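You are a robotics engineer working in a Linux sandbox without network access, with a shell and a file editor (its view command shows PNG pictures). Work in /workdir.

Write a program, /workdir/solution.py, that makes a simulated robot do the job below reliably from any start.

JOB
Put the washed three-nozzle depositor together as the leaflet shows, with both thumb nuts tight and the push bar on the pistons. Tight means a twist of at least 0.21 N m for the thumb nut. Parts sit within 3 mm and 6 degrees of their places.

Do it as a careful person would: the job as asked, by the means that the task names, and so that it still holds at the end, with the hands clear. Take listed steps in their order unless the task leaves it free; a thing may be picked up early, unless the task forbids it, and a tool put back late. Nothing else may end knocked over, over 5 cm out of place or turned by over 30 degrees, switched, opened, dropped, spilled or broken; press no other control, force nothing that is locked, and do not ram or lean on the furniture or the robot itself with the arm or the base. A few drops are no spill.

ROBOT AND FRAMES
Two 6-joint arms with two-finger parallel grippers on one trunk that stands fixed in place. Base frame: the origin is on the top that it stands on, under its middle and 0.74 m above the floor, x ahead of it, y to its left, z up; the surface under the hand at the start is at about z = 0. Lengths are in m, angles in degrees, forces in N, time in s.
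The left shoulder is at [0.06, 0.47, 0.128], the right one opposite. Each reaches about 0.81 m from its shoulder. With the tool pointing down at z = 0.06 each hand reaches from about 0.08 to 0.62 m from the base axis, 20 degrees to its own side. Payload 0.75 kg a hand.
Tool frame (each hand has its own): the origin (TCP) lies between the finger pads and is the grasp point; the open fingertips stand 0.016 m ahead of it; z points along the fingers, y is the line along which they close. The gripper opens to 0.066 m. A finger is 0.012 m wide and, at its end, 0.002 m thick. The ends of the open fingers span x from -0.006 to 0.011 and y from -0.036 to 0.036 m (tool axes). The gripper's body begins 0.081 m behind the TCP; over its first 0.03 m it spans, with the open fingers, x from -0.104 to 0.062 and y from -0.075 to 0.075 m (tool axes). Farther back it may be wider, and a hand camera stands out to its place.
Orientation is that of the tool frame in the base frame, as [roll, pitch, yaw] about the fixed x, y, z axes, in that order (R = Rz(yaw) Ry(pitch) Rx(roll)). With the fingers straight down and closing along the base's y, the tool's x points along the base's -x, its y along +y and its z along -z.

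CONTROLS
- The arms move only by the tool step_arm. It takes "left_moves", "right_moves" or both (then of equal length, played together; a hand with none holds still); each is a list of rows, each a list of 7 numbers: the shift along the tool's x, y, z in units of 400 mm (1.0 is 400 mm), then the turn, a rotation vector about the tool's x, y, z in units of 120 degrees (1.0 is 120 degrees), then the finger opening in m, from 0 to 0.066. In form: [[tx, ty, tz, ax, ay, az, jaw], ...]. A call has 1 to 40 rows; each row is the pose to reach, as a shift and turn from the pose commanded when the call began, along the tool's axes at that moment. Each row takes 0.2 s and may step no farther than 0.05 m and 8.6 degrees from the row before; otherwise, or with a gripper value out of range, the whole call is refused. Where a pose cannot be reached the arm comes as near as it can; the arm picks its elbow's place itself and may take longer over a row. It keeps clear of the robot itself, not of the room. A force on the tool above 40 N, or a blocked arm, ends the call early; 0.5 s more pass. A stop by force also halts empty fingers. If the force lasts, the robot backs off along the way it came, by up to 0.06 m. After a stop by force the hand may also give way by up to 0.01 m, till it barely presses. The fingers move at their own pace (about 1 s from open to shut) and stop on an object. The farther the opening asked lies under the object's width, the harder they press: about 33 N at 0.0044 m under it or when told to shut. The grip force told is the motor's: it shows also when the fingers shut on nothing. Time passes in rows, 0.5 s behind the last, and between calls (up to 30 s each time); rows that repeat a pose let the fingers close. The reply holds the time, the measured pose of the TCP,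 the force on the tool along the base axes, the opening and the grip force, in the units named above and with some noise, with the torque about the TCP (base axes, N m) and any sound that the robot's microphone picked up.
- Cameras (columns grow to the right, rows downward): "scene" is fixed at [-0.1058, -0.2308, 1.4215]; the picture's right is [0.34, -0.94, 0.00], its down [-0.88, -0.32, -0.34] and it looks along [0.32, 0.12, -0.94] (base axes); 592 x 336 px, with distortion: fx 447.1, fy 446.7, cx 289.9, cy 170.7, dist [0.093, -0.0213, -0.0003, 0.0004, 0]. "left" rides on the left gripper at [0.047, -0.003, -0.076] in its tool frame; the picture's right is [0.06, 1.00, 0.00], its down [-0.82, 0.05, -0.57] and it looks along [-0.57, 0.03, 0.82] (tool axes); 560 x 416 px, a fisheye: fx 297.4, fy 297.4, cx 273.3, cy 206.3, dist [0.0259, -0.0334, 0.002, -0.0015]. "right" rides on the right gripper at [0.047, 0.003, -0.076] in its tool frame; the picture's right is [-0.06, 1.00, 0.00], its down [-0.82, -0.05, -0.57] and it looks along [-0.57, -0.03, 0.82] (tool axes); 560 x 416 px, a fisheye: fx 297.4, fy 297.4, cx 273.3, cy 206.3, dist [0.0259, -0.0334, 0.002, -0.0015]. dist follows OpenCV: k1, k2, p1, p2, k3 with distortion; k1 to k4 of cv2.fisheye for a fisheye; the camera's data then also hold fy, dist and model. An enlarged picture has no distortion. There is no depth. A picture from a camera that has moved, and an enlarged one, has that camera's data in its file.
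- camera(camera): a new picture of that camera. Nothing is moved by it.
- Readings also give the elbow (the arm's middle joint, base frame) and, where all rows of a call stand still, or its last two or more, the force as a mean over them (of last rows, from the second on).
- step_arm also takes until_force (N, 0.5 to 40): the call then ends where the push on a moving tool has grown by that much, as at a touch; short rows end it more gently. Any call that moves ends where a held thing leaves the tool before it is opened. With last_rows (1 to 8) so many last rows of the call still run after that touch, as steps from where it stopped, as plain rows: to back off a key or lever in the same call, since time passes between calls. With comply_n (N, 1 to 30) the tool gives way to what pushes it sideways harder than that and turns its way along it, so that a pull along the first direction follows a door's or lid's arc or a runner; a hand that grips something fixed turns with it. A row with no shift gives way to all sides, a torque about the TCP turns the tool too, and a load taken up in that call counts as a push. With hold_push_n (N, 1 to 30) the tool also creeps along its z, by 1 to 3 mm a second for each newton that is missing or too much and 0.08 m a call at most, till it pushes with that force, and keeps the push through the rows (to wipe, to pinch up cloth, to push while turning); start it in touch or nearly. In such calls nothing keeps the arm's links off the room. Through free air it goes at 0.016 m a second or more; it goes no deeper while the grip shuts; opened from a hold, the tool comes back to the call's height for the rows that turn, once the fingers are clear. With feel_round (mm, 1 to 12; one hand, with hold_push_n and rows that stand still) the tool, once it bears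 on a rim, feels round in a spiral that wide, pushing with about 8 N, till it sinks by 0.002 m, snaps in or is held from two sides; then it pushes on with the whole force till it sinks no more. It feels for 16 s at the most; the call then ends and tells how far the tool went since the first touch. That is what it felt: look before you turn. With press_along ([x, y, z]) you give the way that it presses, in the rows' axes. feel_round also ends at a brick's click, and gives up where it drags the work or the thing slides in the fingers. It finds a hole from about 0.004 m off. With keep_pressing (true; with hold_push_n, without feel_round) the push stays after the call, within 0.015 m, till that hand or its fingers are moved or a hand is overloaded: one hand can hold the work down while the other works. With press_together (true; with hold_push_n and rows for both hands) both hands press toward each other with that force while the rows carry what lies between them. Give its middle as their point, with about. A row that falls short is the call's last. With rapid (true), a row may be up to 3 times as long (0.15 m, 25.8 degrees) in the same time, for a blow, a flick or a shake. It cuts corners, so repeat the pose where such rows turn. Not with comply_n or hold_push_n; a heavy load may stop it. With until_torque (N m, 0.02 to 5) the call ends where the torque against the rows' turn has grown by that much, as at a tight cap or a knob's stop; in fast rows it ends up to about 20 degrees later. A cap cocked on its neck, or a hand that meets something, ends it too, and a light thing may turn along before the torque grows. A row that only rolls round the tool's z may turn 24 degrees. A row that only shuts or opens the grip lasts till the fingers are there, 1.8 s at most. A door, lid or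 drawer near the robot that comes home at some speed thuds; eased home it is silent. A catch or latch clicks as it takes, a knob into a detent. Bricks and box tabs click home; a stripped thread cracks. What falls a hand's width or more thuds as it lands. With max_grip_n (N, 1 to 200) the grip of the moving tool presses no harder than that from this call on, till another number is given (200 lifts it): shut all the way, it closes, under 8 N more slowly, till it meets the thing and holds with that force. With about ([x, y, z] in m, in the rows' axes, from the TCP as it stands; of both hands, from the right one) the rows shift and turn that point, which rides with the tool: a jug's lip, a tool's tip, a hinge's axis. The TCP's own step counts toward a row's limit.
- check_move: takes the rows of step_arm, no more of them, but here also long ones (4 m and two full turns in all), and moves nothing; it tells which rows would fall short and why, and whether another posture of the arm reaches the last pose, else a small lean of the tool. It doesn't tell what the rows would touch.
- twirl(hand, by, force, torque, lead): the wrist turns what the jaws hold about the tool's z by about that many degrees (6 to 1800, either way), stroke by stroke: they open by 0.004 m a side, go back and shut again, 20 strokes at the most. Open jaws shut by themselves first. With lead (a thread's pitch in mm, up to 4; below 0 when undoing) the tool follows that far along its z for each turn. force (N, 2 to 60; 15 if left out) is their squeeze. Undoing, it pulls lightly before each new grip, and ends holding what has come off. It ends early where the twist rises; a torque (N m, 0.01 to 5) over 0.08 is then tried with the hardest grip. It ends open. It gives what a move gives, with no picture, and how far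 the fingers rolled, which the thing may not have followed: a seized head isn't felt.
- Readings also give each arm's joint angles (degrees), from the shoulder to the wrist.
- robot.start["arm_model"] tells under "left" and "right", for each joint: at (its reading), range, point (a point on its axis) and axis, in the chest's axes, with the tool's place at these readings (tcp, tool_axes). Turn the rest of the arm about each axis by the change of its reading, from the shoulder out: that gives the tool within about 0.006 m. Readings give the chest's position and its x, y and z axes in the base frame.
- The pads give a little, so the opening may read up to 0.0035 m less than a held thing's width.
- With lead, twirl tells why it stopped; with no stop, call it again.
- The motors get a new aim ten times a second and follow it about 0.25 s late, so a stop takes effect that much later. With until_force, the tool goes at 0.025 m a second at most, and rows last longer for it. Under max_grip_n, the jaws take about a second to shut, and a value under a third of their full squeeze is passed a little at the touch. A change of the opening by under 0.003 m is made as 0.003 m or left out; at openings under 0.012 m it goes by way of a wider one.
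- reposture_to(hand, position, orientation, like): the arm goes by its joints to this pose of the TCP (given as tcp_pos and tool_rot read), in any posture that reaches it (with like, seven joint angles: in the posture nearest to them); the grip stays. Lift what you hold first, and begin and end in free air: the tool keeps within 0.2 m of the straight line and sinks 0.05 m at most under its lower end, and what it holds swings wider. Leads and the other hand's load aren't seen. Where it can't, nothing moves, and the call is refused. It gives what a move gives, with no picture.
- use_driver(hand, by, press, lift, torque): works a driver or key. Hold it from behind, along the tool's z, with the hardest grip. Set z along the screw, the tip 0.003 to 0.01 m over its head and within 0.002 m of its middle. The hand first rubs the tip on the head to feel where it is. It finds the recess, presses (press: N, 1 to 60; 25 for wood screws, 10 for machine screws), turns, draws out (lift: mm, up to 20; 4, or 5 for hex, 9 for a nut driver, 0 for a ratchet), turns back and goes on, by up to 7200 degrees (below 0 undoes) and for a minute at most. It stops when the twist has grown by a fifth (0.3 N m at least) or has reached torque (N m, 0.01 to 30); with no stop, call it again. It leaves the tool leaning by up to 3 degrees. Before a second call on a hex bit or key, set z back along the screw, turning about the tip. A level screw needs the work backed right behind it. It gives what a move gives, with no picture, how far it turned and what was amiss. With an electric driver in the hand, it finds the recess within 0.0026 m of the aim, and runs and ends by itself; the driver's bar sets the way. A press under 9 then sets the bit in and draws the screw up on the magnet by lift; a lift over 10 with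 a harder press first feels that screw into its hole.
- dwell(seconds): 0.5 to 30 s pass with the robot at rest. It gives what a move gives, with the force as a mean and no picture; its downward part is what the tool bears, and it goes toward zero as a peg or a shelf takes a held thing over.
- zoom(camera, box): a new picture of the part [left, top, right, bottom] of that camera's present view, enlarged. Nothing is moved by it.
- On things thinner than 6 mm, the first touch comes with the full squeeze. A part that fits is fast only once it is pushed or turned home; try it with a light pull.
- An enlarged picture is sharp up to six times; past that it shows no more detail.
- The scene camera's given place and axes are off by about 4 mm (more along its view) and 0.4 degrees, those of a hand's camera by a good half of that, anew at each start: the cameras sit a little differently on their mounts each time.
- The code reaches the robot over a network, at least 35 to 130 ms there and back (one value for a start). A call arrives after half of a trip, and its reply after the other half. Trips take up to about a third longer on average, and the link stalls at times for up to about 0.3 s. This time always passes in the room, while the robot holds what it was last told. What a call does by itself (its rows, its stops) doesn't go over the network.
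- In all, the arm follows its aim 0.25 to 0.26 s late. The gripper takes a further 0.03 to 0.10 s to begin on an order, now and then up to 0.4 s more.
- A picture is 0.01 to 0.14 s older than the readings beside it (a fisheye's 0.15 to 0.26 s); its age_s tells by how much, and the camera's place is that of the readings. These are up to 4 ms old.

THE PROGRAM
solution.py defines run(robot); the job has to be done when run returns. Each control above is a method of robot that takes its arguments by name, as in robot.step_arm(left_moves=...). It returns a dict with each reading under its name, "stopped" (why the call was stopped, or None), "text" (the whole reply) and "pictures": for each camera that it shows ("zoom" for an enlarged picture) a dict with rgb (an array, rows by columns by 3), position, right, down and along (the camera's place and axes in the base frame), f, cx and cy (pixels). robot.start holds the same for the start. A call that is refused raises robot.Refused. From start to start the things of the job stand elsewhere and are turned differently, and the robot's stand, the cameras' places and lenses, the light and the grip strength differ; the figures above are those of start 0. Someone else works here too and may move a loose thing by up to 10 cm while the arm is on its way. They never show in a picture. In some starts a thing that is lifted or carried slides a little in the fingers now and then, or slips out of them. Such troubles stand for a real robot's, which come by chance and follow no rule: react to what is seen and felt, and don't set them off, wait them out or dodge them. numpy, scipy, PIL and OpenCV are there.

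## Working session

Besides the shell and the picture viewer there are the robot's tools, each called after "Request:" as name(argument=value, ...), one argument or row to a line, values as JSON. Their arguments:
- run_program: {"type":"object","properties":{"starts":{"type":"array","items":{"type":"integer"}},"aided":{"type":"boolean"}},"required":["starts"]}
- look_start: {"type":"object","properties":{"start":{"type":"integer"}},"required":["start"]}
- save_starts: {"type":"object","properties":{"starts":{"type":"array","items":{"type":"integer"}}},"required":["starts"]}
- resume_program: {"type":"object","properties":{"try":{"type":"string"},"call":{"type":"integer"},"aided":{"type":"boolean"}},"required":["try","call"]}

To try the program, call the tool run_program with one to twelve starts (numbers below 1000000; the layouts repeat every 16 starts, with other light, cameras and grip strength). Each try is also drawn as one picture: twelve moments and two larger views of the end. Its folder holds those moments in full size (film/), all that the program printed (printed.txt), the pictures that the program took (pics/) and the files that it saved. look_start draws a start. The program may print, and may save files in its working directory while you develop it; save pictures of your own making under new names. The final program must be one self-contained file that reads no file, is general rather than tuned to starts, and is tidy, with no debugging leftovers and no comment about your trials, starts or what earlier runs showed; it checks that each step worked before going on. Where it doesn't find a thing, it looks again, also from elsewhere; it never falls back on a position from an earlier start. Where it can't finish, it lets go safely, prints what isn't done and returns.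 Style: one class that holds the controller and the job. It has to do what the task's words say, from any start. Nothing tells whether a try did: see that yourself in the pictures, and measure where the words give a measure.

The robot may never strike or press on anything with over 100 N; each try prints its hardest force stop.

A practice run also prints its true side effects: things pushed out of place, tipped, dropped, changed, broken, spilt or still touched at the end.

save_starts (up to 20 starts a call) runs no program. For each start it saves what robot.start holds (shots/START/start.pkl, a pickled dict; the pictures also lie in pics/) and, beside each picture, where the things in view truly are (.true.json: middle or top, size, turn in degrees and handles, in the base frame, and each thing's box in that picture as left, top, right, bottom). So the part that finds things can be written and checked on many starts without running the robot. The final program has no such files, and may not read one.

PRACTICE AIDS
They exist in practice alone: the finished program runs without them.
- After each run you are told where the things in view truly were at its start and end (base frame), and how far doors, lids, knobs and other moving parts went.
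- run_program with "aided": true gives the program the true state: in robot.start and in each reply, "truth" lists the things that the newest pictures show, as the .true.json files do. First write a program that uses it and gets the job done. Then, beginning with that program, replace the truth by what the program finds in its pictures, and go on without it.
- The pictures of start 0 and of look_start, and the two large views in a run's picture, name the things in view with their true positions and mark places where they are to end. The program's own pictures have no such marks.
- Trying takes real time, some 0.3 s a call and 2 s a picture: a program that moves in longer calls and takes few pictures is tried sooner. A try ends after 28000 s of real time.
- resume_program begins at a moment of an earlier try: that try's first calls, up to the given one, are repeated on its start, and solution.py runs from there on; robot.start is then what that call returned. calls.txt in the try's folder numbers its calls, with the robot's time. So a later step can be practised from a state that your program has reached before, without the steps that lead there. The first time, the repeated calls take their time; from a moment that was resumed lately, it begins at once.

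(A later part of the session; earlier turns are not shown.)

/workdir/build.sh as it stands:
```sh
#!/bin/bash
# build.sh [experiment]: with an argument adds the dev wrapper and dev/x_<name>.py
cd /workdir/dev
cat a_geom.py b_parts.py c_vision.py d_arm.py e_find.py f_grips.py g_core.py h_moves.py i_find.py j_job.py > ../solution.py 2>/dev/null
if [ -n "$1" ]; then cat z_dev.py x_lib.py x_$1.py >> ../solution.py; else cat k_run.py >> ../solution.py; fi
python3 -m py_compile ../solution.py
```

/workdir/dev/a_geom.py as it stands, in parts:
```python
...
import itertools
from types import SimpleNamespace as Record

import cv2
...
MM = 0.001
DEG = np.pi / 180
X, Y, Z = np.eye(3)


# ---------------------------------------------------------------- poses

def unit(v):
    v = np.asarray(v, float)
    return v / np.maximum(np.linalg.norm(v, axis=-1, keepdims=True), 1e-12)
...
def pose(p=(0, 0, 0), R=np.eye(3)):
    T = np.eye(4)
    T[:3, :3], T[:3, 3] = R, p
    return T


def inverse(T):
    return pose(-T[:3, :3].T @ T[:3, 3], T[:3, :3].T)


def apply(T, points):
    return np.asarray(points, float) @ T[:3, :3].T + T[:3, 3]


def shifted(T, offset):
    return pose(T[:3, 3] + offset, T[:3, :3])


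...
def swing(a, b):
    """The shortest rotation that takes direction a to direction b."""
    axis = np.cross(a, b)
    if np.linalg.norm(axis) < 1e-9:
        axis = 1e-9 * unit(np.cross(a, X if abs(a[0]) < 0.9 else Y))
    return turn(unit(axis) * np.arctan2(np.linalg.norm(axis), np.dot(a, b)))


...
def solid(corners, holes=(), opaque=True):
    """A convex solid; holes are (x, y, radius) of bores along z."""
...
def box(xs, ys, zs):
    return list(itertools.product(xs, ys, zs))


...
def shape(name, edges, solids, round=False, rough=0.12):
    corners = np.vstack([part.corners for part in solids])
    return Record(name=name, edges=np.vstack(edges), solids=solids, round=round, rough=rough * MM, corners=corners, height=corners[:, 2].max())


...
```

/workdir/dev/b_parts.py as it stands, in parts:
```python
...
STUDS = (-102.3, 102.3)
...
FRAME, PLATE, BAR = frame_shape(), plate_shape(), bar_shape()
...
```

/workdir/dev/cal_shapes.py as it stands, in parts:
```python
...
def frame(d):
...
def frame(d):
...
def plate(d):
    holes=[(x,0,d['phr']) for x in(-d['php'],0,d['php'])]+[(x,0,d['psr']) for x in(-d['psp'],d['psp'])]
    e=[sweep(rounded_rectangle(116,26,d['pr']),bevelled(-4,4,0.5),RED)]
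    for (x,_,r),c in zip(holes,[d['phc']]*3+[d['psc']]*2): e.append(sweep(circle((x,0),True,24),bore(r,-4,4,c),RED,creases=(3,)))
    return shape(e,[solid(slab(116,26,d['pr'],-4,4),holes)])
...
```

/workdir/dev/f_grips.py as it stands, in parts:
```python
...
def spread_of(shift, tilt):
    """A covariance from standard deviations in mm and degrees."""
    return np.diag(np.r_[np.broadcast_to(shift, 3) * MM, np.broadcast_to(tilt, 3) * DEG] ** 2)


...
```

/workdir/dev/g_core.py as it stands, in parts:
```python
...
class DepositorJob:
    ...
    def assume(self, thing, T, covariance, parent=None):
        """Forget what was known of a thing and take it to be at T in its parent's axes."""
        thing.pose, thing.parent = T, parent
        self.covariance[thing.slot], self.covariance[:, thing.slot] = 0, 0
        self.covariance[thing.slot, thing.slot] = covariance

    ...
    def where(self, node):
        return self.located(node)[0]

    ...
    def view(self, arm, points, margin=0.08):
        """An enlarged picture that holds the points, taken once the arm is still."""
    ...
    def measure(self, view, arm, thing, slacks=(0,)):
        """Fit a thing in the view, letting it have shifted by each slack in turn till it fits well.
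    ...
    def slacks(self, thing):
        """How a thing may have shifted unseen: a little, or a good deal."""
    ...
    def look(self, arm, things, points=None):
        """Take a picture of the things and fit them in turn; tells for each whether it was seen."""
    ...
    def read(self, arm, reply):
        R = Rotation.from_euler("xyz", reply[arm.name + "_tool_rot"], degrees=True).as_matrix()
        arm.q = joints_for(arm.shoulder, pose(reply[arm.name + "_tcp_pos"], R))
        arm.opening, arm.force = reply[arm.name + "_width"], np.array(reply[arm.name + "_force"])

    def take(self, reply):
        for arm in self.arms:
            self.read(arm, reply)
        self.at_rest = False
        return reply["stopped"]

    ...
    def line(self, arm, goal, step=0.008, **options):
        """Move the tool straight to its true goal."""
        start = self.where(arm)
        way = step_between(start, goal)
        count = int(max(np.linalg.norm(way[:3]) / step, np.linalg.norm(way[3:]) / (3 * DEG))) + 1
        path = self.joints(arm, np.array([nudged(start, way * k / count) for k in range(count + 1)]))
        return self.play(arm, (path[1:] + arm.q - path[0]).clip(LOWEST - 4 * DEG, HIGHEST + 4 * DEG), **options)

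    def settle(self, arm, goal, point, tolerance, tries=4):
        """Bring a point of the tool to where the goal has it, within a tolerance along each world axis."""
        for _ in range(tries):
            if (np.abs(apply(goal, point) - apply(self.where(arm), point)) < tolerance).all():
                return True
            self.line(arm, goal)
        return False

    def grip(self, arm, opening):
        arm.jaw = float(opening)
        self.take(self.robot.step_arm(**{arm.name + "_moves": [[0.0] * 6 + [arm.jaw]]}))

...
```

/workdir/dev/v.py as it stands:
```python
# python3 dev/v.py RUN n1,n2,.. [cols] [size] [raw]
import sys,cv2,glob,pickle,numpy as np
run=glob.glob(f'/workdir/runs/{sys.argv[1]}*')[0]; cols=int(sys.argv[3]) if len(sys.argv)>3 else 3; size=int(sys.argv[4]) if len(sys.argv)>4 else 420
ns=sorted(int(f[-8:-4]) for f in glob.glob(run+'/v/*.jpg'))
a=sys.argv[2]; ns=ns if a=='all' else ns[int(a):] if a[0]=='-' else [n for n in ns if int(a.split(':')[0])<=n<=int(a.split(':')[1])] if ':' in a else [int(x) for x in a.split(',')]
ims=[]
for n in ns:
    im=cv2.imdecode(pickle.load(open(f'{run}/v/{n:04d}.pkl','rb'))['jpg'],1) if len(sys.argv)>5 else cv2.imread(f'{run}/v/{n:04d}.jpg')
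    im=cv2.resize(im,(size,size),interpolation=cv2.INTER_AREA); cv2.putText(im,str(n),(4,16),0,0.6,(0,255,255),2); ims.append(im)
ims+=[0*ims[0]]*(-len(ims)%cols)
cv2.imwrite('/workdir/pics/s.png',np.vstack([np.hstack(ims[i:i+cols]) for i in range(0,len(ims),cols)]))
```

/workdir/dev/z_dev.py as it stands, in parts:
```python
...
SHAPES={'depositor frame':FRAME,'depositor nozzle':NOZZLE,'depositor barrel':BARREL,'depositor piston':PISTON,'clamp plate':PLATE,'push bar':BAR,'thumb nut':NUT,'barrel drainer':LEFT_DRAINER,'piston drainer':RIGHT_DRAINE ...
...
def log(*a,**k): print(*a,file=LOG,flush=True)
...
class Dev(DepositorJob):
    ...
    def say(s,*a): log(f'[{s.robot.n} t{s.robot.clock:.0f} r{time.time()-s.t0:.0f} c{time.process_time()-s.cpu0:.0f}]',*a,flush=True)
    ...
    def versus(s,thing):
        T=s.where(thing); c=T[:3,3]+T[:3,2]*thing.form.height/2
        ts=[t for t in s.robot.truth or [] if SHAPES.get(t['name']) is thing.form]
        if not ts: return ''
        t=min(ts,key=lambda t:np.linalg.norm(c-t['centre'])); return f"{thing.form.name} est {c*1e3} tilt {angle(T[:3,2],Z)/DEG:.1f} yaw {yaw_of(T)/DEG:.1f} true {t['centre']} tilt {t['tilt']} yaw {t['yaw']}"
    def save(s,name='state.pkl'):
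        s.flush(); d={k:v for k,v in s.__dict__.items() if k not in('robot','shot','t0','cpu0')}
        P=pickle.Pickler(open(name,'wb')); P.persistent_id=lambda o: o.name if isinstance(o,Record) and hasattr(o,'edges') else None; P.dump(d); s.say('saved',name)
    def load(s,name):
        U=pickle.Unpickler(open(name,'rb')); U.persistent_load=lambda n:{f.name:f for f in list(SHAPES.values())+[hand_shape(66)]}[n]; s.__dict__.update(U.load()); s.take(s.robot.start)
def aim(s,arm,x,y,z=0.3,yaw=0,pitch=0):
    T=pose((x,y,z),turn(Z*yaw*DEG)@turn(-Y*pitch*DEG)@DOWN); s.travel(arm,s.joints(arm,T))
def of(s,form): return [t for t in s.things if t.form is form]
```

```bash
cd /workdir; cat runs/016_start2/log.txt | cut -c1-520
```

```text
[0 t0 r0 c0] plan thumb nut tilt 0.0 pinch [ 0.  0. 11.] cost 0.82 0.0
  view 4 left f628 barrel d:0.79(1.2,0.1) thumb nu:0.70(2.7,5.1)
[8 t369 r9 c0] pick True 0.0281
[9 t371 r12 c0] lifted; width 0.0281 force [  1.   -0.8 -11.5]
  view 12 left f467 piston d:0.63(1.7,0.2) barrel d:0.90(0.6,0.0) thumb nu:0.67(1.1,2.7) frame:0.72(1.1,0.1) clamp pl:0.67(0.6,0.6)
[16 t378 r22 c1] in hand [ 0.7   0.11 -2.49] at [ 0.88 -0.18 24.27] tilt 0.24955477704334753
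  view 16 left f460 piston d:0.72(0.3,0.0) barrel d:0.89(0.1,0.0) thumb nu:0.65(0.1,0.5) frame:0.75(0.2,0.1) clamp pl:0.76(0.1,0.2)
    (0.4 0.2 23.7|-1 0 4) (-0.3 1.0 22.4|0 -1 5) (-0.2 1.4 22.0|9 -13 20) (-0.1 1.2 21.7|9 -11 20)
[22 t382 r35 c1] nut at [-0.61  1.42 21.96] tool [-0.2   2.9  41.24] q [-56.53  19.36  70.36  -0.23  90.31   3.62]
  view 22 left f411 piston d:0.64(0.2,0.0) barrel d:0.74(1.4,0.1) thumb nu:0.69(0.2,0.4) frame:0.76(0.3,0.1) clamp pl:0.78(0.1,0.0)
[22 t382 r35 c1] saved onstud.pkl
  [23] twirl: stopped: the force on the tool changed by as much as was asked; the commanded pose is now the measured one | fingers rolled: 152.0 | strokes: 4
[25 t448 r121 c1] nut at [-0.1   0.18  9.8 ] tool [ 1.89  1.06 76.9 ] q [-56.96  20.77  61.51   0.05  99.41 174.99] 0.0658 thumb nut est [311.81  98.4  168.32] tilt 0.1 yaw -135.9 true [0.313, 0.099, 0.166] tilt 0 yaw -99.0
clock: 447.0
left_tcp_pos: [0.3075, 0.0899, 0.2278]
left_tool_rot: [-179.8, 1.8, -52.0]
left_force: [7.4, -11.2, 8.3]
left_ft_torque: [0.36, 0.16, 0.02]
left_width: 0.0658
left_grip_force: 0.0
left_joint angles: [56.9, 20.9, 0.0, 61.5, 0.0, 99.4, -175.1]
left_elbow: [0.1491, 0.3339, 0.387]
right_tcp_pos: [0.2509, -0.4493, 0.2957]
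right_tool_rot: [176.9, 2.1, 178.2]
right_force: [1.6, 1.1, 3.6]
right_ft_torque: [-0.15, 0.25, -0.04]
right_width: 0.066
right_grip_force: 0.1
right_joint angles: [3.2, -31.4, 0.0, 105.9, 3.0, 103.1, 5.6]
right_elbow: [-0.0451, -0.476, 0.4152]
chest position: [0.0, 0.0001, 0.128]
chest axes: [[1.0, 0.0, 0.0], [0.0, 1.0, 0.0], [0.0, 0.0, 1.0]]
stopped: the force on the tool changed by as much as was asked; the commanded pose is now the measured one
fingers rolled: 152.0
strokes: 4
  view 25 left f561 barrel d:0.80(3.0,0.4) thumb nu:0.72(4.7,0.1) frame:0.75(0.6,0.3) clamp pl:0.86(1.8,0.5)
[25 t448 r121 c1] saved state.pkl
```

```bash
cd /workdir; ls runs/016_start2/film; tail -8 runs/016_start2/calls.txt; python3 dev/v.py 016 4,12,16,22,25 3 450; python3 - <<'E'
import cv2,glob,numpy as np
fs=sorted(glob.glob('/workdir/runs/016_start2/film/*'))
ims=[cv2.imread(f) for f in fs]; print(ims[0].shape)
s=cv2.imread('/workdir/pics/s.png')
c=[cv2.resize(i[130:270,150:320],(225,185),interpolation=cv2.INTER_CUBIC) for i in ims]
cv2.imwrite('/workdir/pics/s.png',np.vstack([s,np.hstack(c[:6]),np.hstack(c[6:])]))
E
```

```text
00_355s.png
01_355s.png
02_374s.png
03_374s.png
04_374s.png
05_374s.png
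06_447s.png
07_447s.png
08_447s.png
09_447s.png
10_448s.png
11_448s.png
311 379.9 s step_arm
312 380.6 s step_arm
313 381.4 s step_arm
314 382.5 s dwell
315 382.6 s zoom
316 447.0 s twirl
317 448.1 s dwell
318 448.1 s zoom
(400, 640, 3)
```

View /workdir/pics/s.png

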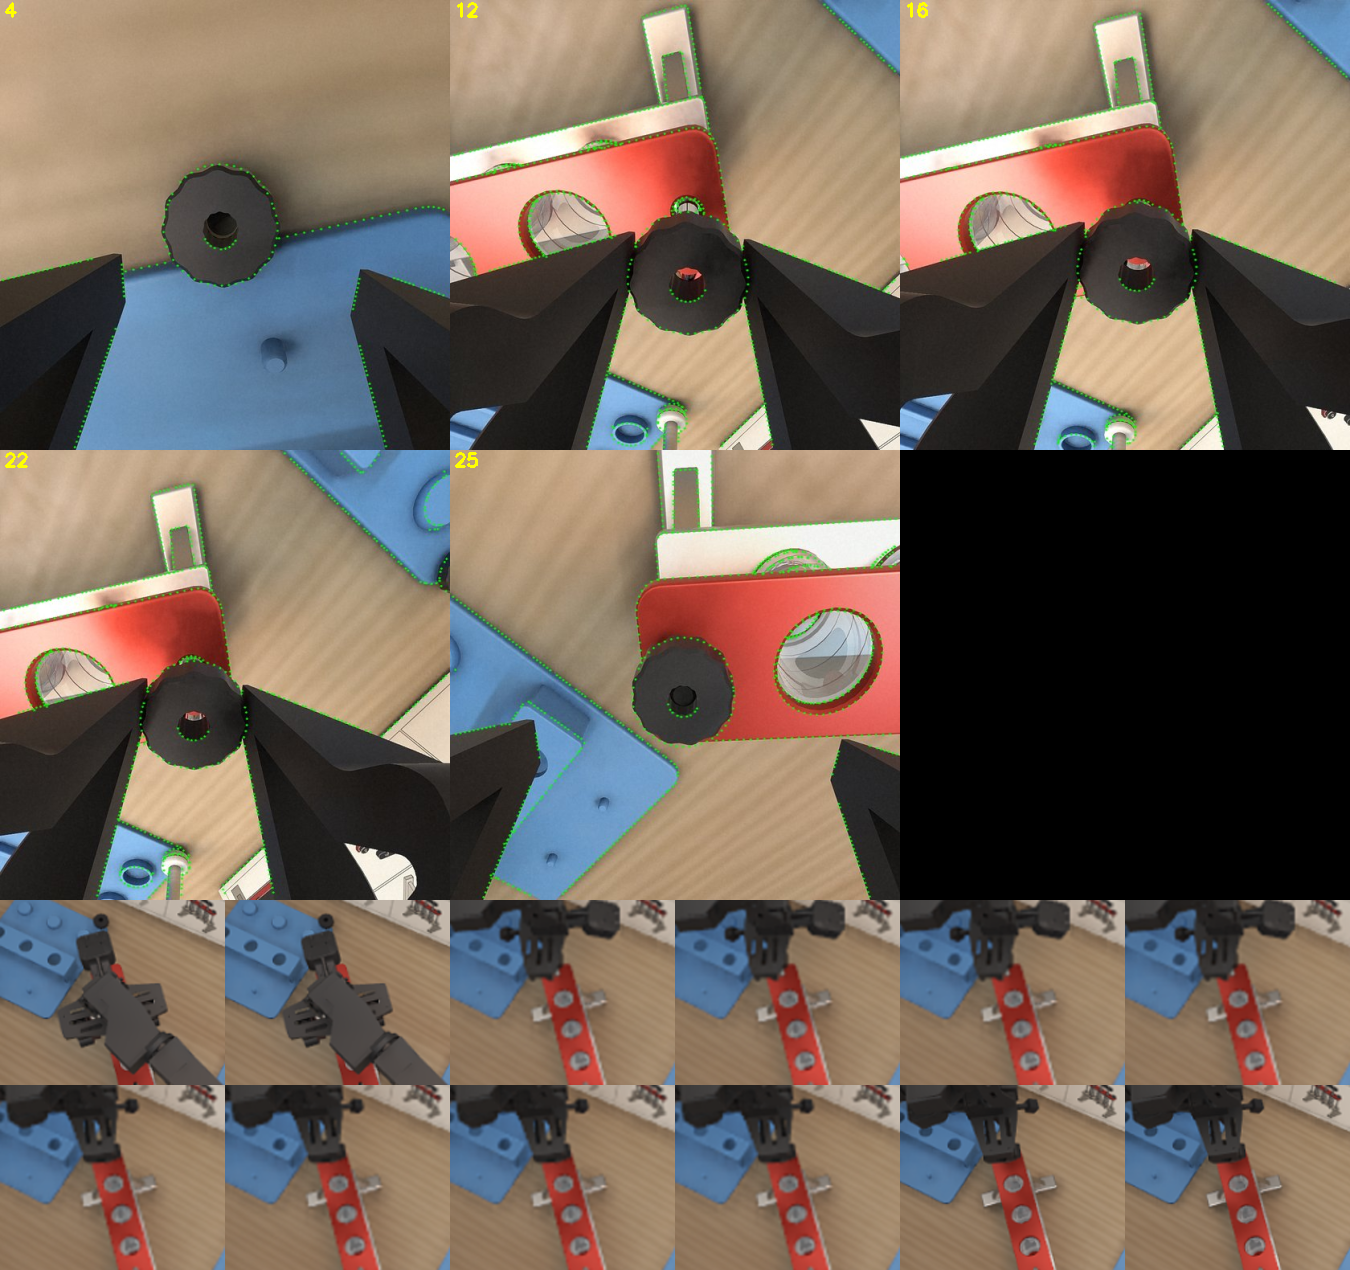

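```bash
cd /workdir; cat > dev/x_5.py <<'E'
def roll(s,arm,deg,step=23,dz=0,**o):
    n=int(np.ceil(abs(deg)/step)); rows=[[0,0,float(dz*k/n/0.4),0,0,float(deg*k/n/120),arm.jaw] for k in range(1,n+1)]
    r=s.robot.step_arm(**{arm.name+'_moves':rows},**o); s.take(r)
    if r['stopped']: arm.lag=np.zeros(6)
    return r
def main(s):
    s.load('/workdir/runs/016_start2/onstud.pkl'); L,R=s.left,s.right; frame=of(s,FRAME)[0]; plate=of(s,PLATE)[0]; t=L.held
    seat=pose((STUDS[0]*MM,0,0.150)); rel=lambda T:(inverse(s.where(frame)@seat)@T)[:3,3]*1e3
    s.line(L,shifted(s.where(L),Z*.002)); s.say('nut at',rel(s.where(t)),L.force)
    r=s.robot.step_arm(left_moves=[[0]*6+[0.0]]*3,hold_push_n=8,feel_round=3); s.take(r); log(r['text'].split('chest axes')[1]); s.say('nut at',rel(s.where(t)),L.force); L.lag=np.zeros(6)
    tr=[]
    for k in range(8):
        h=rel(s.where(t))[2]; s.line(L,shifted(s.where(L),-Z*.003)); tr.append('(%.1f %.1f %.1f|%d %d %d)'%(*rel(s.where(t)),*L.force))
        if h-rel(s.where(t))[2]<.7 and k: break
    log(*tr)
    pts=lambda:apply(s.where(t),box((-.04,.04),(-.04,.04),(-.02,.02)))
    s.look(L,[t,frame,plate],pts()); s.say('nut at',rel(s.where(t)),'tool',rel(s.where(L)))
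    h=rel(s.where(t))[2]*MM; L.held=None; s.assume(t,seat@pose(Z*h),spread_of((.3,.3,1),.5),frame); t.seated=True
    for k in range(10):
        s.grip(L,0.04); roll(s,L,-150-L.q[5]/DEG)
        s.look(L,[t,frame,plate],pts()); T=s.where(L); c=apply(s.where(t),(0,0,.011+.011)); goal=pose(c,swing(T[:3,2],-Z)@T[:3,:3]); s.settle(L,goal,np.zeros(3),np.array([.8,.8,1])*MM)
        s.say('nut',rel(s.where(t)),'tool',rel(s.where(L)),s.versus(t)[-45:]); L.jaw=0.0; s.take(s.robot.step_arm(left_moves=[[0]*6+[0.0]],max_grip_n=10)); tr=[]
        for j in range(3):
            r=roll(s,L,100,dz=.00035,until_torque=0.12); tr.append(f"q{L.q[5]/DEG:.0f} tz{r['left_ft_torque'][2]} w{L.opening*1e3:.1f} g{r['left_grip_force']}")
            if r['stopped']: break
        log('  ',' | '.join(tr))
        if r['stopped'] and t.pose[2,3]<.1525: break
    s.save('down.pkl'); s.take(s.robot.step_arm(left_moves=[[0]*6+[0.0]],max_grip_n=200)); tr=[]
    for j in range(25):
        r=roll(s,L,2); tr.append(f"q{L.q[5]/DEG:.1f} tz{r['left_ft_torque'][2]} w{L.opening*1e3:.1f}")
        if r['left_ft_torque'][2]**2>0.4**2: break
    log('  ',' | '.join(tr)); s.grip(L,0.044); s.line(L,shifted(s.where(L),Z*.04)); s.look(L,[t,frame,plate],pts()); s.say(s.versus(t)); s.save()
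E
./build.sh 5
```

```text
(no output)
```

Request:
resume_program(
  try="016_start2",
  call=315,
  aided=true,
)

```text
start 2: the program ran to its end; ended at 573 s after 140 calls; force stops 0; side effects: none; picture: runs/017_start2/film.png
truly, at the start (base frame, m): depositor frame middle [0.253, 0.025, 0.086], turned -76.0 degrees; depositor nozzle middle [0.328, 0.362, 0.04], turned -90.0 degrees; depositor barrel middle [0.502, 0.367, 0.019], turned -91.0 degrees; depositor piston middle [0.439, -0.135, 0.074], turned -77.0 degrees; depositor nozzle middle [0.328, 0.3, 0.04], turned -90.0 degrees; depositor barrel middle [0.442, 0.292, 0.048], turned 24.0 degrees; depositor piston middle [0.383, -0.466, 0.011], turned -8.0 degrees; depositor nozzle middle [0.328, 0.238, 0.04], turned -90.0 degrees; depositor barrel middle [0.268, 0.202, 0.048], turned 59.0 degrees; depositor piston middle [0.439, -0.363, 0.074], turned -164.0 degrees; clamp plate middle [0.268, -0.25, 0.024], turned -90.0 degrees; push bar middle [0.344, -0.25, 0.027], turned -90.0 degrees; thumb nut middle [0.219, 0.334, 0.01], turned 109.0 degrees; thumb nut middle [0.449, 0.217, 0.017], turned -92.0 degrees; piston drainer middle [0.34, -0.25, 0.01], turned -90.0 degrees; depositor leaflet middle [0.611, 0.051, 0.133], turned -89.0 degrees
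truly, at the end (base frame, m): depositor frame middle [0.266, 0.043, 0.086], turned -136.0 degrees; depositor nozzle middle [0.307, 0.082, 0.054], turned -148.0 degrees; depositor barrel middle [0.307, 0.081, 0.102], turned 50.0 degrees; depositor piston middle [0.439, -0.135, 0.074], turned -77.0 degrees; depositor nozzle middle [0.267, 0.043, 0.054], turned -134.0 degrees; depositor barrel middle [0.267, 0.042, 0.102], turned -35.0 degrees; depositor piston middle [0.383, -0.466, 0.011], turned -8.0 degrees; depositor nozzle middle [0.227, 0.004, 0.054], turned -45.0 degrees; depositor barrel middle [0.227, 0.003, 0.102], turned -21.0 degrees; depositor piston middle [0.439, -0.363, 0.074], turned -164.0 degrees; clamp plate middle [0.267, 0.043, 0.146], turned -136.0 degrees; push bar middle [0.344, -0.25, 0.027], turned -90.0 degrees; thumb nut middle [0.339, 0.114, 0.161], turned -74.0 degrees; thumb nut middle [0.449, 0.218, 0.017], turned -92.0 degrees; depositor leaflet middle [0.611, 0.051, 0.133], turned -89.0 degrees; barrel drainer middle [0.34, 0.301, 0.024], turned -90.0 degrees
```

```bash
cd /workdir; cat runs/017_start2/log.txt | grep -v '^  view' | cut -c1-900
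```

```text
[1 t383 r3 c0] nut at [-0.74 -0.46 23.18] [-5.8 11.7 -0.9]
  [2] step_arm: the left tool went since the first touch: [-0.0017, 0.0026, -0.015] | stopped in row 3 (left hand): it sank and bears again, or is held from two sides; the commanded pose is now the measured one
: [[1.0, 0.0, 0.0001], [0.0, 1.0, 0.0], [-0.0001, 0.0, 1.0]]
stopped in row 3 (left hand): it sank and bears again, or is held from two sides; the commanded pose is now the measured one
[2 t396 r49 c0] nut at [-1.51 -4.75  8.44] [  8.8 -14.   11.7]
(-1.4 -4.6 8.3|8 -12 15) (-1.4 -4.4 8.3|6 -11 17)
[6 t398 r61 c0] nut at [-1.03 -2.5   8.95] tool [-0.87 -2.02 27.15]
[14 t406 r69 c1] nut [-0.05  0.1   8.73] tool [ 0.63 -0.16 31.97] .9 true [0.313, 0.099, 0.166] tilt 0 yaw 50.0
   q-50 tz0.04 w29.0 g8.1 | q50 tz0.05 w28.9 g9.2 | q150 tz0.03 w28.9 g8.5
[26 t422 r98 c1] nut [0.17 0.62 8.53] tool [-0.54  0.63 31.43] 9 true [0.313, 0.099, 0.165] tilt 0 yaw 113.0
   q-50 tz0.07 w26.9 g9.2 | q50 tz0.02 w26.9 g9.1 | q150 tz0.06 w26.9 g8.9
[34 t434 r127 c1] nut [-0.11  1.96  8.28] tool [ 0.46  1.74 30.93] 2 true [0.314, 0.098, 0.164] tilt 0 yaw 176.0
   q-51 tz0.12 w28.5 g8.0 | q49 tz0.05 w28.3 g7.9 | q149 tz0.08 w28.3 g8.0
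[44 t448 r157 c1] nut [0.19 2.01 8.08] tool [-0.17  1.96 29.94]  true [0.315, 0.098, 0.163] tilt 0 yaw -125.0
   q-50 tz0.07 w26.9 g9.2 | q50 tz0.06 w26.9 g8.7 | q150 tz0.07 w26.9 g8.9
[53 t462 r189 c2] nut [-0.75  2.55  7.9 ] tool [-0.45  2.64 29.16] 0 true [0.318, 0.097, 0.162] tilt 0 yaw -47.0
   q-51 tz0.07 w28.9 g9.3 | q49 tz0.03 w28.9 g9.9 | q149 tz0.07 w28.9 g9.1
[63 t476 r220 c2] nut [-0.19  2.09  7.63] tool [-0.19  2.22 29.86] .2 true [0.318, 0.097, 0.161] tilt 0 yaw 14.0
   q-51 tz0.15 w26.9 g9.7 | q50 tz0.04 w26.9 g9.9 | q150 tz0.11 w26.9 g9.7
[73 t492 r262 c2] nut [-0.95  3.01  6.44] tool [-1.33  3.7  27.74] 7.7 true [0.321, 0.097, 0.16] tilt 0 yaw 89.0
  [76] step_arm: stopped in row 5 (left hand): the held thing left the tool; the commanded pose is now the measured one
   q-50 tz0.17 w20.5 g9.0 | q33 tz-0.08 w7.7 g0.9
[84 t506 r304 c2] nut [-13.17   8.7    4.64] tool [-10.74   7.51  25.91] .8 true [0.336, 0.099, 0.16] tilt 0 yaw 123.0
  [86] step_arm: stopped in row 5 (left hand): the torque grew by the amount asked; the commanded pose is now the measured one
   q-50 tz-0.04 w21.5 g8.4
[94 t521 r346 c3] nut [-6.85 22.    3.28] tool [-6.72 21.35 25.99] .7 true [0.349, 0.094, 0.16] tilt 0 yaw 155.0
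   q-52 tz0.1 w0.0 g0.0 | q48 tz0.04 w0.0 g0.2 | q148 tz0.0 w0.0 g0.1
[106 t541 r407 c3] nut [-6.69 22.03  3.46] tool [-1.51 23.88 24.72] .0 true [0.338, 0.11, 0.16] tilt 0 yaw -105.0
   q-48 tz-0.01 w0.0 g9.5 | q52 tz0.0 w0.0 g8.8 | q152 tz0.01 w0.0 g9.0
[110 t549 r418 c3] saved down.pkl
   q153.9 tz0.01 w0.0 | q155.9 tz0.03 w0.0 | q157.7 tz0.04 w0.0 | q159.6 tz0.04 w0.0 | q161.8 tz0.05 w0.0 | q163.7 tz0.01 w0.0 | q165.9 tz0.02 w0.0 | q167.7 tz0.05 w0.0 | q169.9 tz0.05 w0.0 | q171.8 tz0.03 w0.0 | q173.8 tz0.01 w0.0 | q175.1 tz0.04 w0.0 | q175.1 tz0.04 w0.0 | q175.1 tz0.01 w0.0 | q175.1 tz-0.02 w0.0 | q175.1 tz0.03 w0.0 | q175.1 tz0.0 w0.0 | q175.1 tz-0.03 w0.0 | q175.1 tz0.05 w0.0 | q175.0 tz-0.03 w0.0 | q175.0 tz0.01 w0.0 | q175.1 tz0.04 w0.0 | q175.1 tz0.01 w0.0 | q175.1 tz0.03 w0.0 | q175.3 tz0.03 w0.0
[140 t573 r436 c3] thumb nut est [340.16 119.23 162.26] tilt 0.5 yaw -135.2 true [0.339, 0.114, 0.161] tilt 0 yaw -74.0
[140 t573 r437 c3] saved state.pkl
```

```bash
cd /workdir; grep '^  view' runs/017_start2/log.txt | cut -c1-200; python3 dev/v.py 017 0:85 3 450
```

```text
  view 6 left f411 piston d:0.76(0.1,0.0) barrel d:0.76(0.3,0.1) thumb nu:0.58(2.1,0.1) frame:0.77(0.3,0.1) clamp pl:0.72(0.3,0.3)
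  view 10 left f369 barrel d:0.86(3.1,0.5) thumb nu:0.73(0.3,0.0) frame:0.65(0.5,0.4) clamp pl:0.70(1.6,0.7)
  view 22 left f401 barrel d:0.86(0.2,0.0) thumb nu:0.73(0.8,0.1) frame:0.68(0.3,0.1) clamp pl:0.73(0.5,0.4)
  view 34 left f403 barrel d:0.83(0.2,0.0) thumb nu:0.69(2.0,0.1) frame:0.66(0.8,0.3) clamp pl:0.77(0.5,0.2)
  view 42 left f394 barrel d:0.83(0.1,0.0) thumb nu:0.69(0.7,0.0) frame:0.68(0.5,0.3) clamp pl:0.81(0.7,0.5)
  view 52 left f397 barrel d:0.82(0.3,0.0) thumb nu:0.61(1.9,0.0) frame:0.70(1.6,0.4) clamp pl:0.72(0.8,0.3)
  view 61 left f388 barrel d:0.81(0.1,0.0) thumb nu:0.57(0.9,0.0) frame:0.78(0.7,0.2) clamp pl:0.79(0.2,0.2)
  view 71 left f398 barrel d:0.80(0.1,0.0) thumb nu:0.61(2.2,0.1) frame:0.75(1.8,0.5) clamp pl:0.75(0.5,0.3)
  view 80 left f389 barrel d:0.68(0.1,0.0) thumb nu:0.70(13.6,0.1) frame:0.53(14.1,1.2) clamp pl:0.55(11.1,0.7)
  view 90 left f416 barrel d:0.75(0.4,0.1) thumb nu:0.69(15.3,0.3) frame:0.37(5.4,4.0) clamp pl:0.82(7.6,0.2)
  view 102 left f442 barrel d:0.59(0.5,0.0) thumb nu:0.26(0.0,0.0) frame:0.57(5.9,5.9) clamp pl:0.55(9.8,0.3)
  view 140 left f606 barrel d:0.69(1.2,0.3) thumb nu:0.70(23.0,0.2) frame:0.66(5.5,1.7) clamp pl:0.80(1.8,0.2)
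```

View /workdir/pics/s.png

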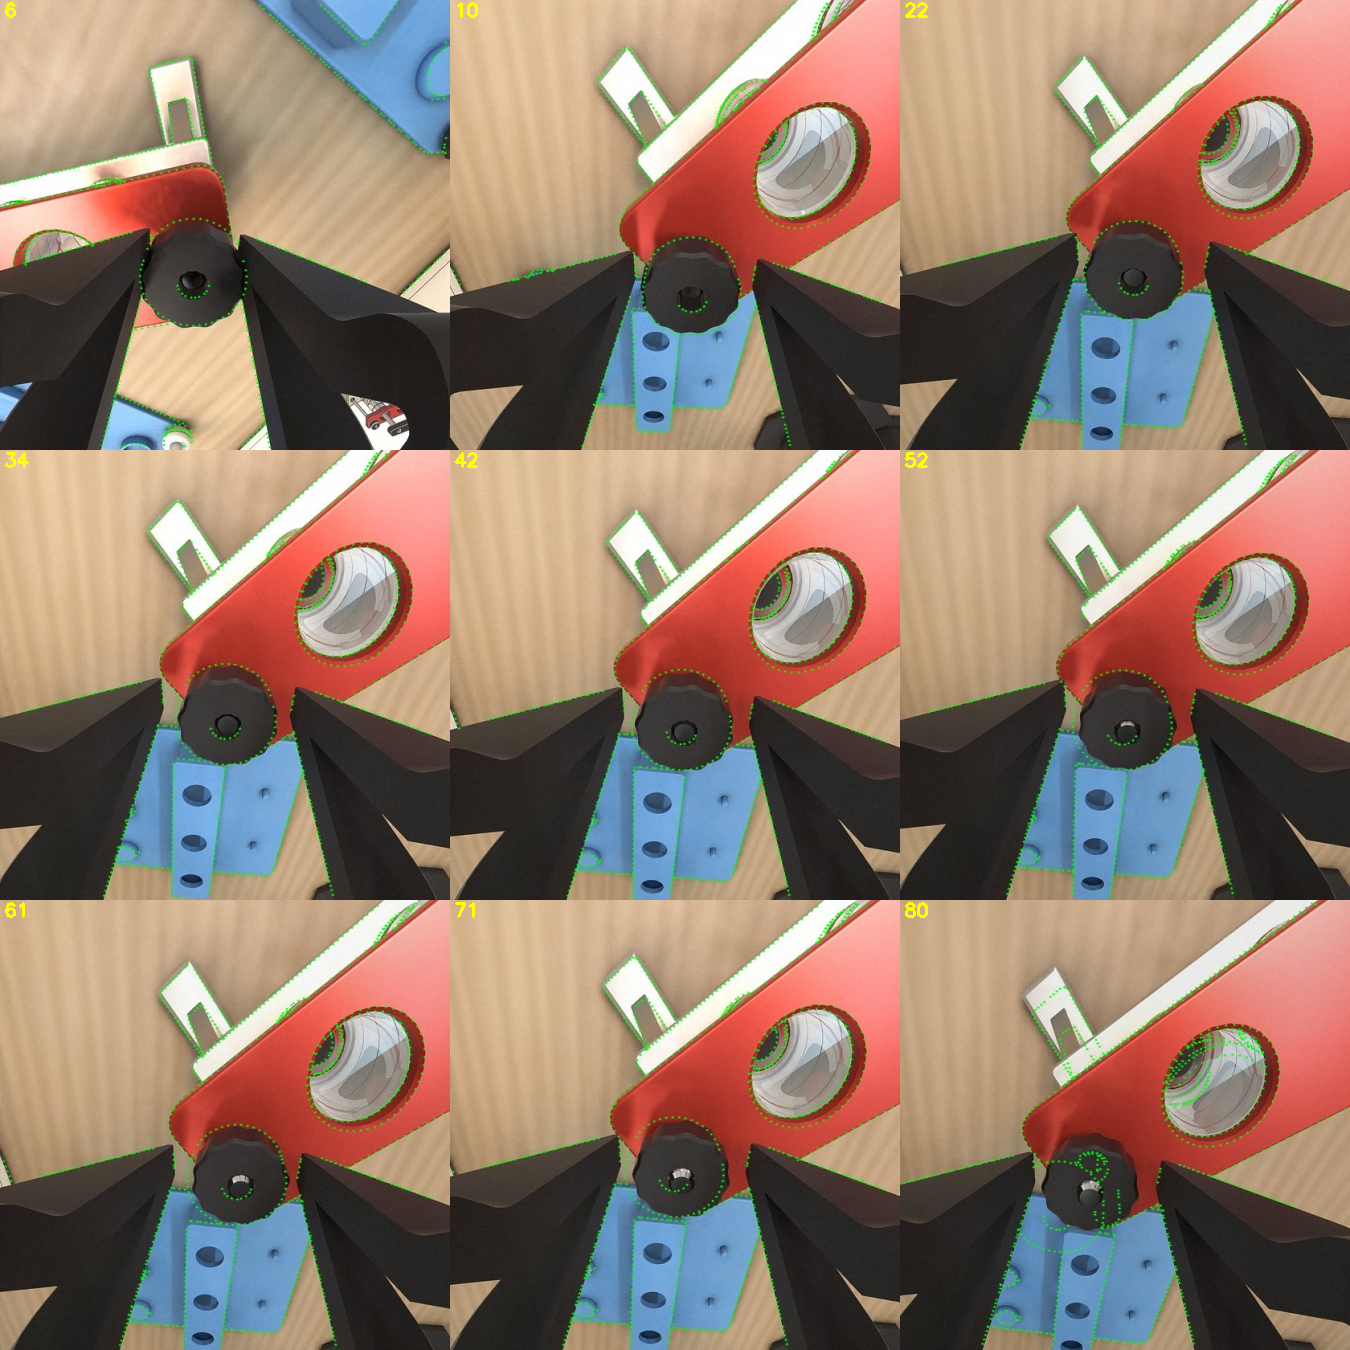

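```bash
cd /workdir
python3 - <<'E'
s=open('dev/x_5.py').read()
a=s.index('def main')
open('dev/x_lib.py','a').write(s[:a]+'''
def joined(form,other,T):
    e=other.edges.copy(); e[:,:3]=apply(T,e[:,:3])
    for k in (3,6,9,12): e[:,k:k+3]=e[:,k:k+3]@T[:3,:3].T
    return shape(form.name,[form.edges,e],form.solids+[solid(apply(T,p.corners)/MM,(p.holes+np.r_[T[:2,3],0])/MM) for p in other.solids])
def screw(s,L,t,frame,seat):
    rel=lambda T:(inverse(s.where(frame)@seat)@T)[:3,3]*1e3
    pts=lambda:apply(s.where(t),box((-.04,.04),(-.04,.04),(-.02,.02)))
    h=rel(s.where(t))[2]*MM; L.held=None; t.seated=True
    for k in range(12):
        s.assume(t,seat@pose(Z*h),spread_of((.2,.2,1),.3),frame); s.covariance[frame.slot,frame.slot]+=spread_of((1.5,1.5,.01),(.01,.01,.7))
        L.jaw=0.04; s.grip(L,0.04); roll(s,L,-160-L.q[5]/DEG)
        v=s.view(L,pts()); s.measure(v,L,frame,s.slacks(frame)); s.measure(v,L,t); h=t.pose[2,3]-.15
        T=s.where(L); c=apply(s.where(t),(0,0,.011+.011)); goal=pose(c,swing(T[:3,2],-Z)@T[:3,:3]); s.settle(L,goal,np.zeros(3),np.array([.6,.6,1])*MM)
        s.say('nut',rel(s.where(t)),'tool',rel(s.where(L)),s.versus(t)[-45:]); L.jaw=0.0; s.take(s.robot.step_arm(left_moves=[[0]*6+[0.0]],max_grip_n=10)); tr=[]
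        for j in range(2):
            r=roll(s,L,160,dz=.00055,until_torque=0.15); tr.append(f"q{L.q[5]/DEG:.0f} tz{r['left_ft_torque'][2]} w{L.opening*1e3:.1f} g{r['left_grip_force']} {rel(s.where(L))}")
            if r['stopped']: break
            h-=.00055
        log('  ',' | '.join(tr))
        if r['stopped'] and h<.002: break
''')
open('dev/x_5.py','w').write('''
def main(s):
    s.load('/workdir/runs/016_start2/onstud.pkl'); L,R=s.left,s.right; frame=of(s,FRAME)[0]; plate=of(s,PLATE)[0]; t=L.held
    frame.form=joined(FRAME,PLATE,plate.pose); s.things.remove(plate)
    seat=pose((STUDS[0]*MM,0,0.150)); rel=lambda T:(inverse(s.where(frame)@seat)@T)[:3,3]*1e3; tr=[]
    for k in range(5):
        s.line(L,shifted(s.where(L),Z*.003)); goal=shifted(s.where(L),(s.where(frame)@seat@pose(Z*.024))[:3,3]-s.where(t)[:3,3]); s.settle(L,goal,t.pose[:3,3],np.array([.5,.5,2])*MM); tr.append('up(%.1f %.1f %.1f)'%tuple(rel(s.where(t))))
        for k in range(12):
            h=rel(s.where(t))[2]; s.line(L,shifted(goal,Z*(h-26.5)*MM) if h>20 else shifted(s.where(L),-Z*.003)); tr.append('(%.1f %.1f %.1f|%d %d %d)'%(*rel(s.where(t)),*L.force))
            if h-rel(s.where(t))[2]<.5 and k: break
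        if h<15: break
    log(*tr); screw(s,L,t,frame,seat)
    s.save('down.pkl'); s.take(s.robot.step_arm(left_moves=[[0]*6+[0.0]],max_grip_n=200)); tr=[]
    for j in range(25):
        r=roll(s,L,2); tr.append(f"q{L.q[5]/DEG:.1f} tz{r['left_ft_torque'][2]} w{L.opening*1e3:.1f}")
        if r['left_ft_torque'][2]**2>0.4**2: break
    log('  ',' | '.join(tr)); log([s.robot.dwell(seconds=1)['left_ft_torque'][2] for k in range(4)]); s.grip(L,0.044); s.line(L,shifted(s.where(L),Z*.04)); s.look(L,[frame,t]); s.say(s.versus(t)); s.save()
''')
E
./build.sh 5
```

```text
(no output)
```

Request:
resume_program(
  try="016_start2",
  call=315,
  aided=true,
)

```text
start 2: the program ran to its end; ended at 609 s after 173 calls; force stops 0; side effects: none; picture: runs/018_start2/film.png
truly, at the start (base frame, m): depositor frame middle [0.253, 0.025, 0.086], turned -76.0 degrees; depositor nozzle middle [0.328, 0.362, 0.04], turned -90.0 degrees; depositor barrel middle [0.502, 0.367, 0.019], turned -91.0 degrees; depositor piston middle [0.439, -0.135, 0.074], turned -77.0 degrees; depositor nozzle middle [0.328, 0.3, 0.04], turned -90.0 degrees; depositor barrel middle [0.442, 0.292, 0.048], turned 24.0 degrees; depositor piston middle [0.383, -0.466, 0.011], turned -8.0 degrees; depositor nozzle middle [0.328, 0.238, 0.04], turned -90.0 degrees; depositor barrel middle [0.268, 0.202, 0.048], turned 59.0 degrees; depositor piston middle [0.439, -0.363, 0.074], turned -164.0 degrees; clamp plate middle [0.268, -0.25, 0.024], turned -90.0 degrees; push bar middle [0.344, -0.25, 0.027], turned -90.0 degrees; thumb nut middle [0.219, 0.334, 0.01], turned 109.0 degrees; thumb nut middle [0.449, 0.217, 0.017], turned -92.0 degrees; piston drainer middle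 [0.34, -0.25, 0.01], turned -90.0 degrees; depositor leaflet middle [0.611, 0.051, 0.133], turned -89.0 degrees
truly, at the end (base frame, m): depositor frame middle [0.242, 0.031, 0.086], turned -136.0 degrees; depositor nozzle middle [0.282, 0.069, 0.054], turned -149.0 degrees; depositor barrel middle [0.282, 0.068, 0.102], turned 46.0 degrees; depositor piston middle [0.439, -0.135, 0.074], turned -77.0 degrees; depositor nozzle middle [0.242, 0.03, 0.054], turned -135.0 degrees; depositor barrel middle [0.242, 0.03, 0.102], turned -38.0 degrees; depositor piston middle [0.383, -0.466, 0.011], turned -8.0 degrees; depositor nozzle middle [0.201, -0.008, 0.054], turned -45.0 degrees; depositor barrel middle [0.202, -0.009, 0.102], turned -23.0 degrees; depositor piston middle [0.439, -0.363, 0.074], turned -164.0 degrees; clamp plate middle [0.241, 0.03, 0.146], turned -136.0 degrees; push bar middle [0.344, -0.25, 0.027], turned -90.0 degrees; thumb nut middle [0.355, 0.119, 0.014], turned -107.0 degrees; thumb nut middle [0.449, 0.218, 0.017], turned -92.0 degrees; barrel drainer middle [0.34, 0.301, 0.024], turned -90.0 degrees; depositor leaflet middle [0.611, 0.051, 0.133], turned -89.0 degrees
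```

```bash
cd /workdir; cat runs/018_start2/log.txt | grep -v '^  view' | cut -c1-900
```

```text
up(0.0 0.4 23.4) (0.7 1.6 23.3|10 -13 8) (0.7 0.3 22.9|-7 10 0) up(0.5 -0.0 22.9) (0.5 -0.1 22.8|7 -12 23) (0.4 -0.1 22.8|5 -11 23) up(0.3 -0.2 22.8) (0.3 -0.3 23.1|2 -6 18) (0.3 -0.2 22.9|6 -11 27) up(0.1 -0.3 22.9) (0.2 -0.3 23.0|5 -11 25) (0.1 -0.3 23.0|-4 4 13) up(0.0 -0.4 22.9) (0.1 -0.4 22.8|4 -8 24) (0.3 0.9 21.7|6 -11 26) (0.3 1.0 21.6|6 -11 27)
  [20] step_arm: left hand out of reach, approached as far as the arm can: row 1 (row 1: the arm can't take that pose from this posture; short by 0.0 m and 3.0 degrees)
[26 t406 r81 c0] nut [ 0.   -0.   21.62] tool [-0.44  0.26 43.95] 7 true [0.326, 0.106, 0.164] tilt 91 yaw 82.0
   q-1 tz-0.02 w0.0 g13.4 [-0.04  1.73 43.7 ] | q159 tz0.05 w0.0 g13.5 [-0.42  1.28 43.45]
[35 t420 r93 c1] nut [ 0.    0.   20.52] tool [-0.3  -0.47 43.34] true [0.355, 0.119, 0.014] tilt 90 yaw -107.0
   q0 tz0.05 w0.0 g18.5 [ 0.34 -0.46 46.4 ] | q160 tz0.02 w0.0 g18.9 [ 0.37 -0.05 46.5 ]
[45 t435 r106 c1] nut [ 0.    0.   19.42] tool [-0.49 -0.22 41.91] true [0.355, 0.119, 0.014] tilt 90 yaw -107.0
   q-0 tz-0.03 w0.0 g17.0 [ 1.53  1.64 44.4 ] | q160 tz0.01 w0.0 g16.2 [ 1.63  1.56 44.44]
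[55 t451 r119 c1] nut [-0.    0.   18.32] tool [ 0.24  0.2  39.62] true [0.355, 0.119, 0.014] tilt 90 yaw -107.0
   q-0 tz-0.01 w0.0 g20.0 [ 1.1   0.4  43.16] | q160 tz0.01 w0.0 g19.3 [ 1.15 -0.17 43.61]
[66 t467 r133 c1] nut [ 0.    0.   17.22] tool [-1.1  -1.45 37.37] true [0.355, 0.119, 0.014] tilt 90 yaw -107.0
   q0 tz-0.01 w0.0 g19.2 [ 0.72 -0.65 39.2 ] | q160 tz-0.04 w0.0 g19.1 [ 0.1  -0.17 38.91]
[74 t480 r146 c1] nut [ 0.   -0.   16.12] tool [-0.66 -0.13 38.68] true [0.355, 0.119, 0.014] tilt 90 yaw -107.0
   q-0 tz0.03 w0.0 g18.8 [-1.05  0.05 38.83] | q159 tz0.06 w0.0 g19.0 [-1.44  0.04 38.67]
[85 t497 r160 c1] nut [ 0.    0.   15.02] tool [ 0.52  0.34 38.06] true [0.355, 0.119, 0.014] tilt 90 yaw -107.0
   q-1 tz-0.01 w0.0 g19.1 [ 0.61  0.18 37.63] | q159 tz-0.02 w0.0 g18.7 [ 0.31 -0.6  37.66]
[95 t512 r180 c2] nut [-0.    0.   13.92] tool [ 0.22 -0.19 34.97] true [0.355, 0.119, 0.014] tilt 90 yaw -107.0
   q-0 tz-0.03 w7.4 g10.7 [-0.09 -1.06 34.45] | q160 tz0.02 w7.5 g10.6 [-0.05 -0.92 34.57]
[105 t527 r222 c2] nut [ 0.    0.   12.82] tool [-0.45  0.23 34.49] true [0.355, 0.119, 0.014] tilt 90 yaw -107.0
   q-0 tz0.04 w7.4 g23.1 [ 0.29 -0.25 31.15] | q160 tz0.09 w7.3 g22.8 [-0.03 -0.48 31.19]
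[116 t543 r272 c2] nut [ 0.    0.   11.72] tool [-0.94  0.84 35.2 ] true [0.355, 0.119, 0.014] tilt 90 yaw -107.0
  [118] step_arm: stopped in row 7 (left hand): the held thing left the tool; the commanded pose is now the measured one
   q-26 tz-0.04 w0.0 g0.1 [ 4.79 -3.41 33.68]
[126 t556 r299 c2] nut [ 0.    0.   11.72] tool [ 0.81  0.41 32.91] true [0.355, 0.119, 0.014] tilt 90 yaw -107.0
  [128] step_arm: stopped in row 6 (left hand): the held thing left the tool; the commanded pose is now the measured one
   q-28 tz-0.05 w0.0 g1.1 [ 2.7  -3.13 33.25]
[136 t570 r338 c3] nut [-0.    0.   11.72] tool [-0.22 -1.85 33.63] true [0.355, 0.119, 0.014] tilt 90 yaw -107.0
  [139] step_arm: stopped in row 7 (left hand): the held thing left the tool; the commanded pose is now the measured one
   q-1 tz-0.01 w7.5 g10.1 [-0.45 -0.75 33.65] | q160 tz-0.01 w0.0 g25.5 [-2.66  0.79 34.2 ]
[139 t578 r377 c3] saved down.pkl
   q161.9 tz0.06 w0.0 | q163.9 tz0.05 w0.0 | q166.0 tz-0.01 w0.0 | q168.0 tz0.02 w0.0 | q170.0 tz0.01 w0.0 | q171.9 tz0.05 w0.0 | q174.0 tz0.02 w0.0 | q175.1 tz0.06 w0.0 | q175.1 tz0.02 w0.0 | q175.0 tz0.01 w0.0 | q175.2 tz0.09 w0.0 | q175.2 tz0.03 w0.0 | q175.2 tz-0.01 w0.0 | q175.4 tz0.02 w0.0 | q175.4 tz0.03 w0.0 | q175.4 tz0.01 w0.0 | q175.3 tz0.02 w0.0 | q175.4 tz0.03 w0.0 | q175.3 tz0.0 w0.0 | q175.3 tz0.02 w0.0 | q175.3 tz0.0 w0.0 | q175.3 tz-0.01 w0.0 | q175.4 tz0.03 w0.0 | q175.4 tz0.06 w0.0 | q175.4 tz0.04 w0.0
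[0.04, 0.01, 0.05, -0.01]
Traceback (most recent call last):
  File "solution.py", line 1144, in run
    try: main(s)
         ~~~~^^^
  File "solution.py", line 1188, in main
    log('  ',' | '.join(tr)); log([s.robot.dwell(seconds=1)['left_ft_torque'][2] for k in range(4)]); s.grip(L,0.044); s.line(L,shifted(s.where(L),Z*.04)); s.look(L,[frame,t]); s.say(s.versus(t)); s.save()
                                                                                                                                                            ~~~~~~^^^^^^^^^^^^^
  File "solution.py", line 875, in look
    if landmark.form in (LEFT_DRAINER, RIGHT_DRAINER, FRAME) and landmark not in things and landmark.parent is None:
       ^^^^^^^^^^^^^^^^^^^^^^^^^^^^^^^^^^^^^^^^^^^^^^^^^^^^^
ValueError: operands could not be broadcast together with shapes (7536,17) (9492,17) 
```

```bash
cd /workdir; python3 - <<'E'
s=open('dev/a_geom.py').read()
s=s.replace('from types import SimpleNamespace as Record\n','').replace('''X, Y, Z = np.eye(3)
''','''X, Y, Z = np.eye(3)


class Record:
    def __init__(self, **fields):
        self.__dict__.update(fields)
''')
open('dev/a_geom.py','w').write(s)
s=open('dev/z_dev.py').read()
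s=s.replace("U=pickle.Unpickler(open(name,'rb'));","U=type('U',(pickle.Unpickler,),{'find_class':lambda u,m,n:Record if n in('SimpleNamespace','Record') else pickle.Unpickler.find_class(u,m,n)})(open(name,'rb'));")
s=s.replace("o.name if isinstance(o,Record) and hasattr(o,'edges') else None","'Record' if o is Record else o.name if isinstance(o,Record) and hasattr(o,'edges') and (o.name=='hand' or o in SHAPES.values()) else None")
s=s.replace("lambda n:{f.name","lambda n:Record if n=='Record' else {f.name")
s=s.replace("if SHAPES.get(t['name']) is thing.form","if t['name'] in SHAPES and SHAPES[t['name']].name==thing.form.name").replace("if t.form is form]","if t.form.name==form.name]")
open('dev/z_dev.py','w').write(s)
s=open('dev/x_5.py').read()
a=s.index('    for k in range(5)'); b=s.index("log(*tr); screw")
s=s[:a]+"""    s.line(L,shifted(s.where(L),Z*.002))
    r=s.robot.step_arm(left_moves=[[0]*6+[0.0]]*3,hold_push_n=8,feel_round=2); s.take(r); s.say('nut at',rel(s.where(t)),L.force); L.lag=np.zeros(6)
    assert rel(s.where(t))[2]<12
    """+s[b:]
open('dev/x_5.py','w').write(s)
s=open('dev/x_lib.py').read()
s=s.replace("roll(s,L,-160-L.q[5]/DEG)","roll(s,L,-160-L.q[5]/DEG)").replace("for k in range(12):\n        s.assume","for k in range(10):\n        s.assume")
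open('dev/x_lib.py','w').write(s)
E
./build.sh 5
```

```text
(no output)
```

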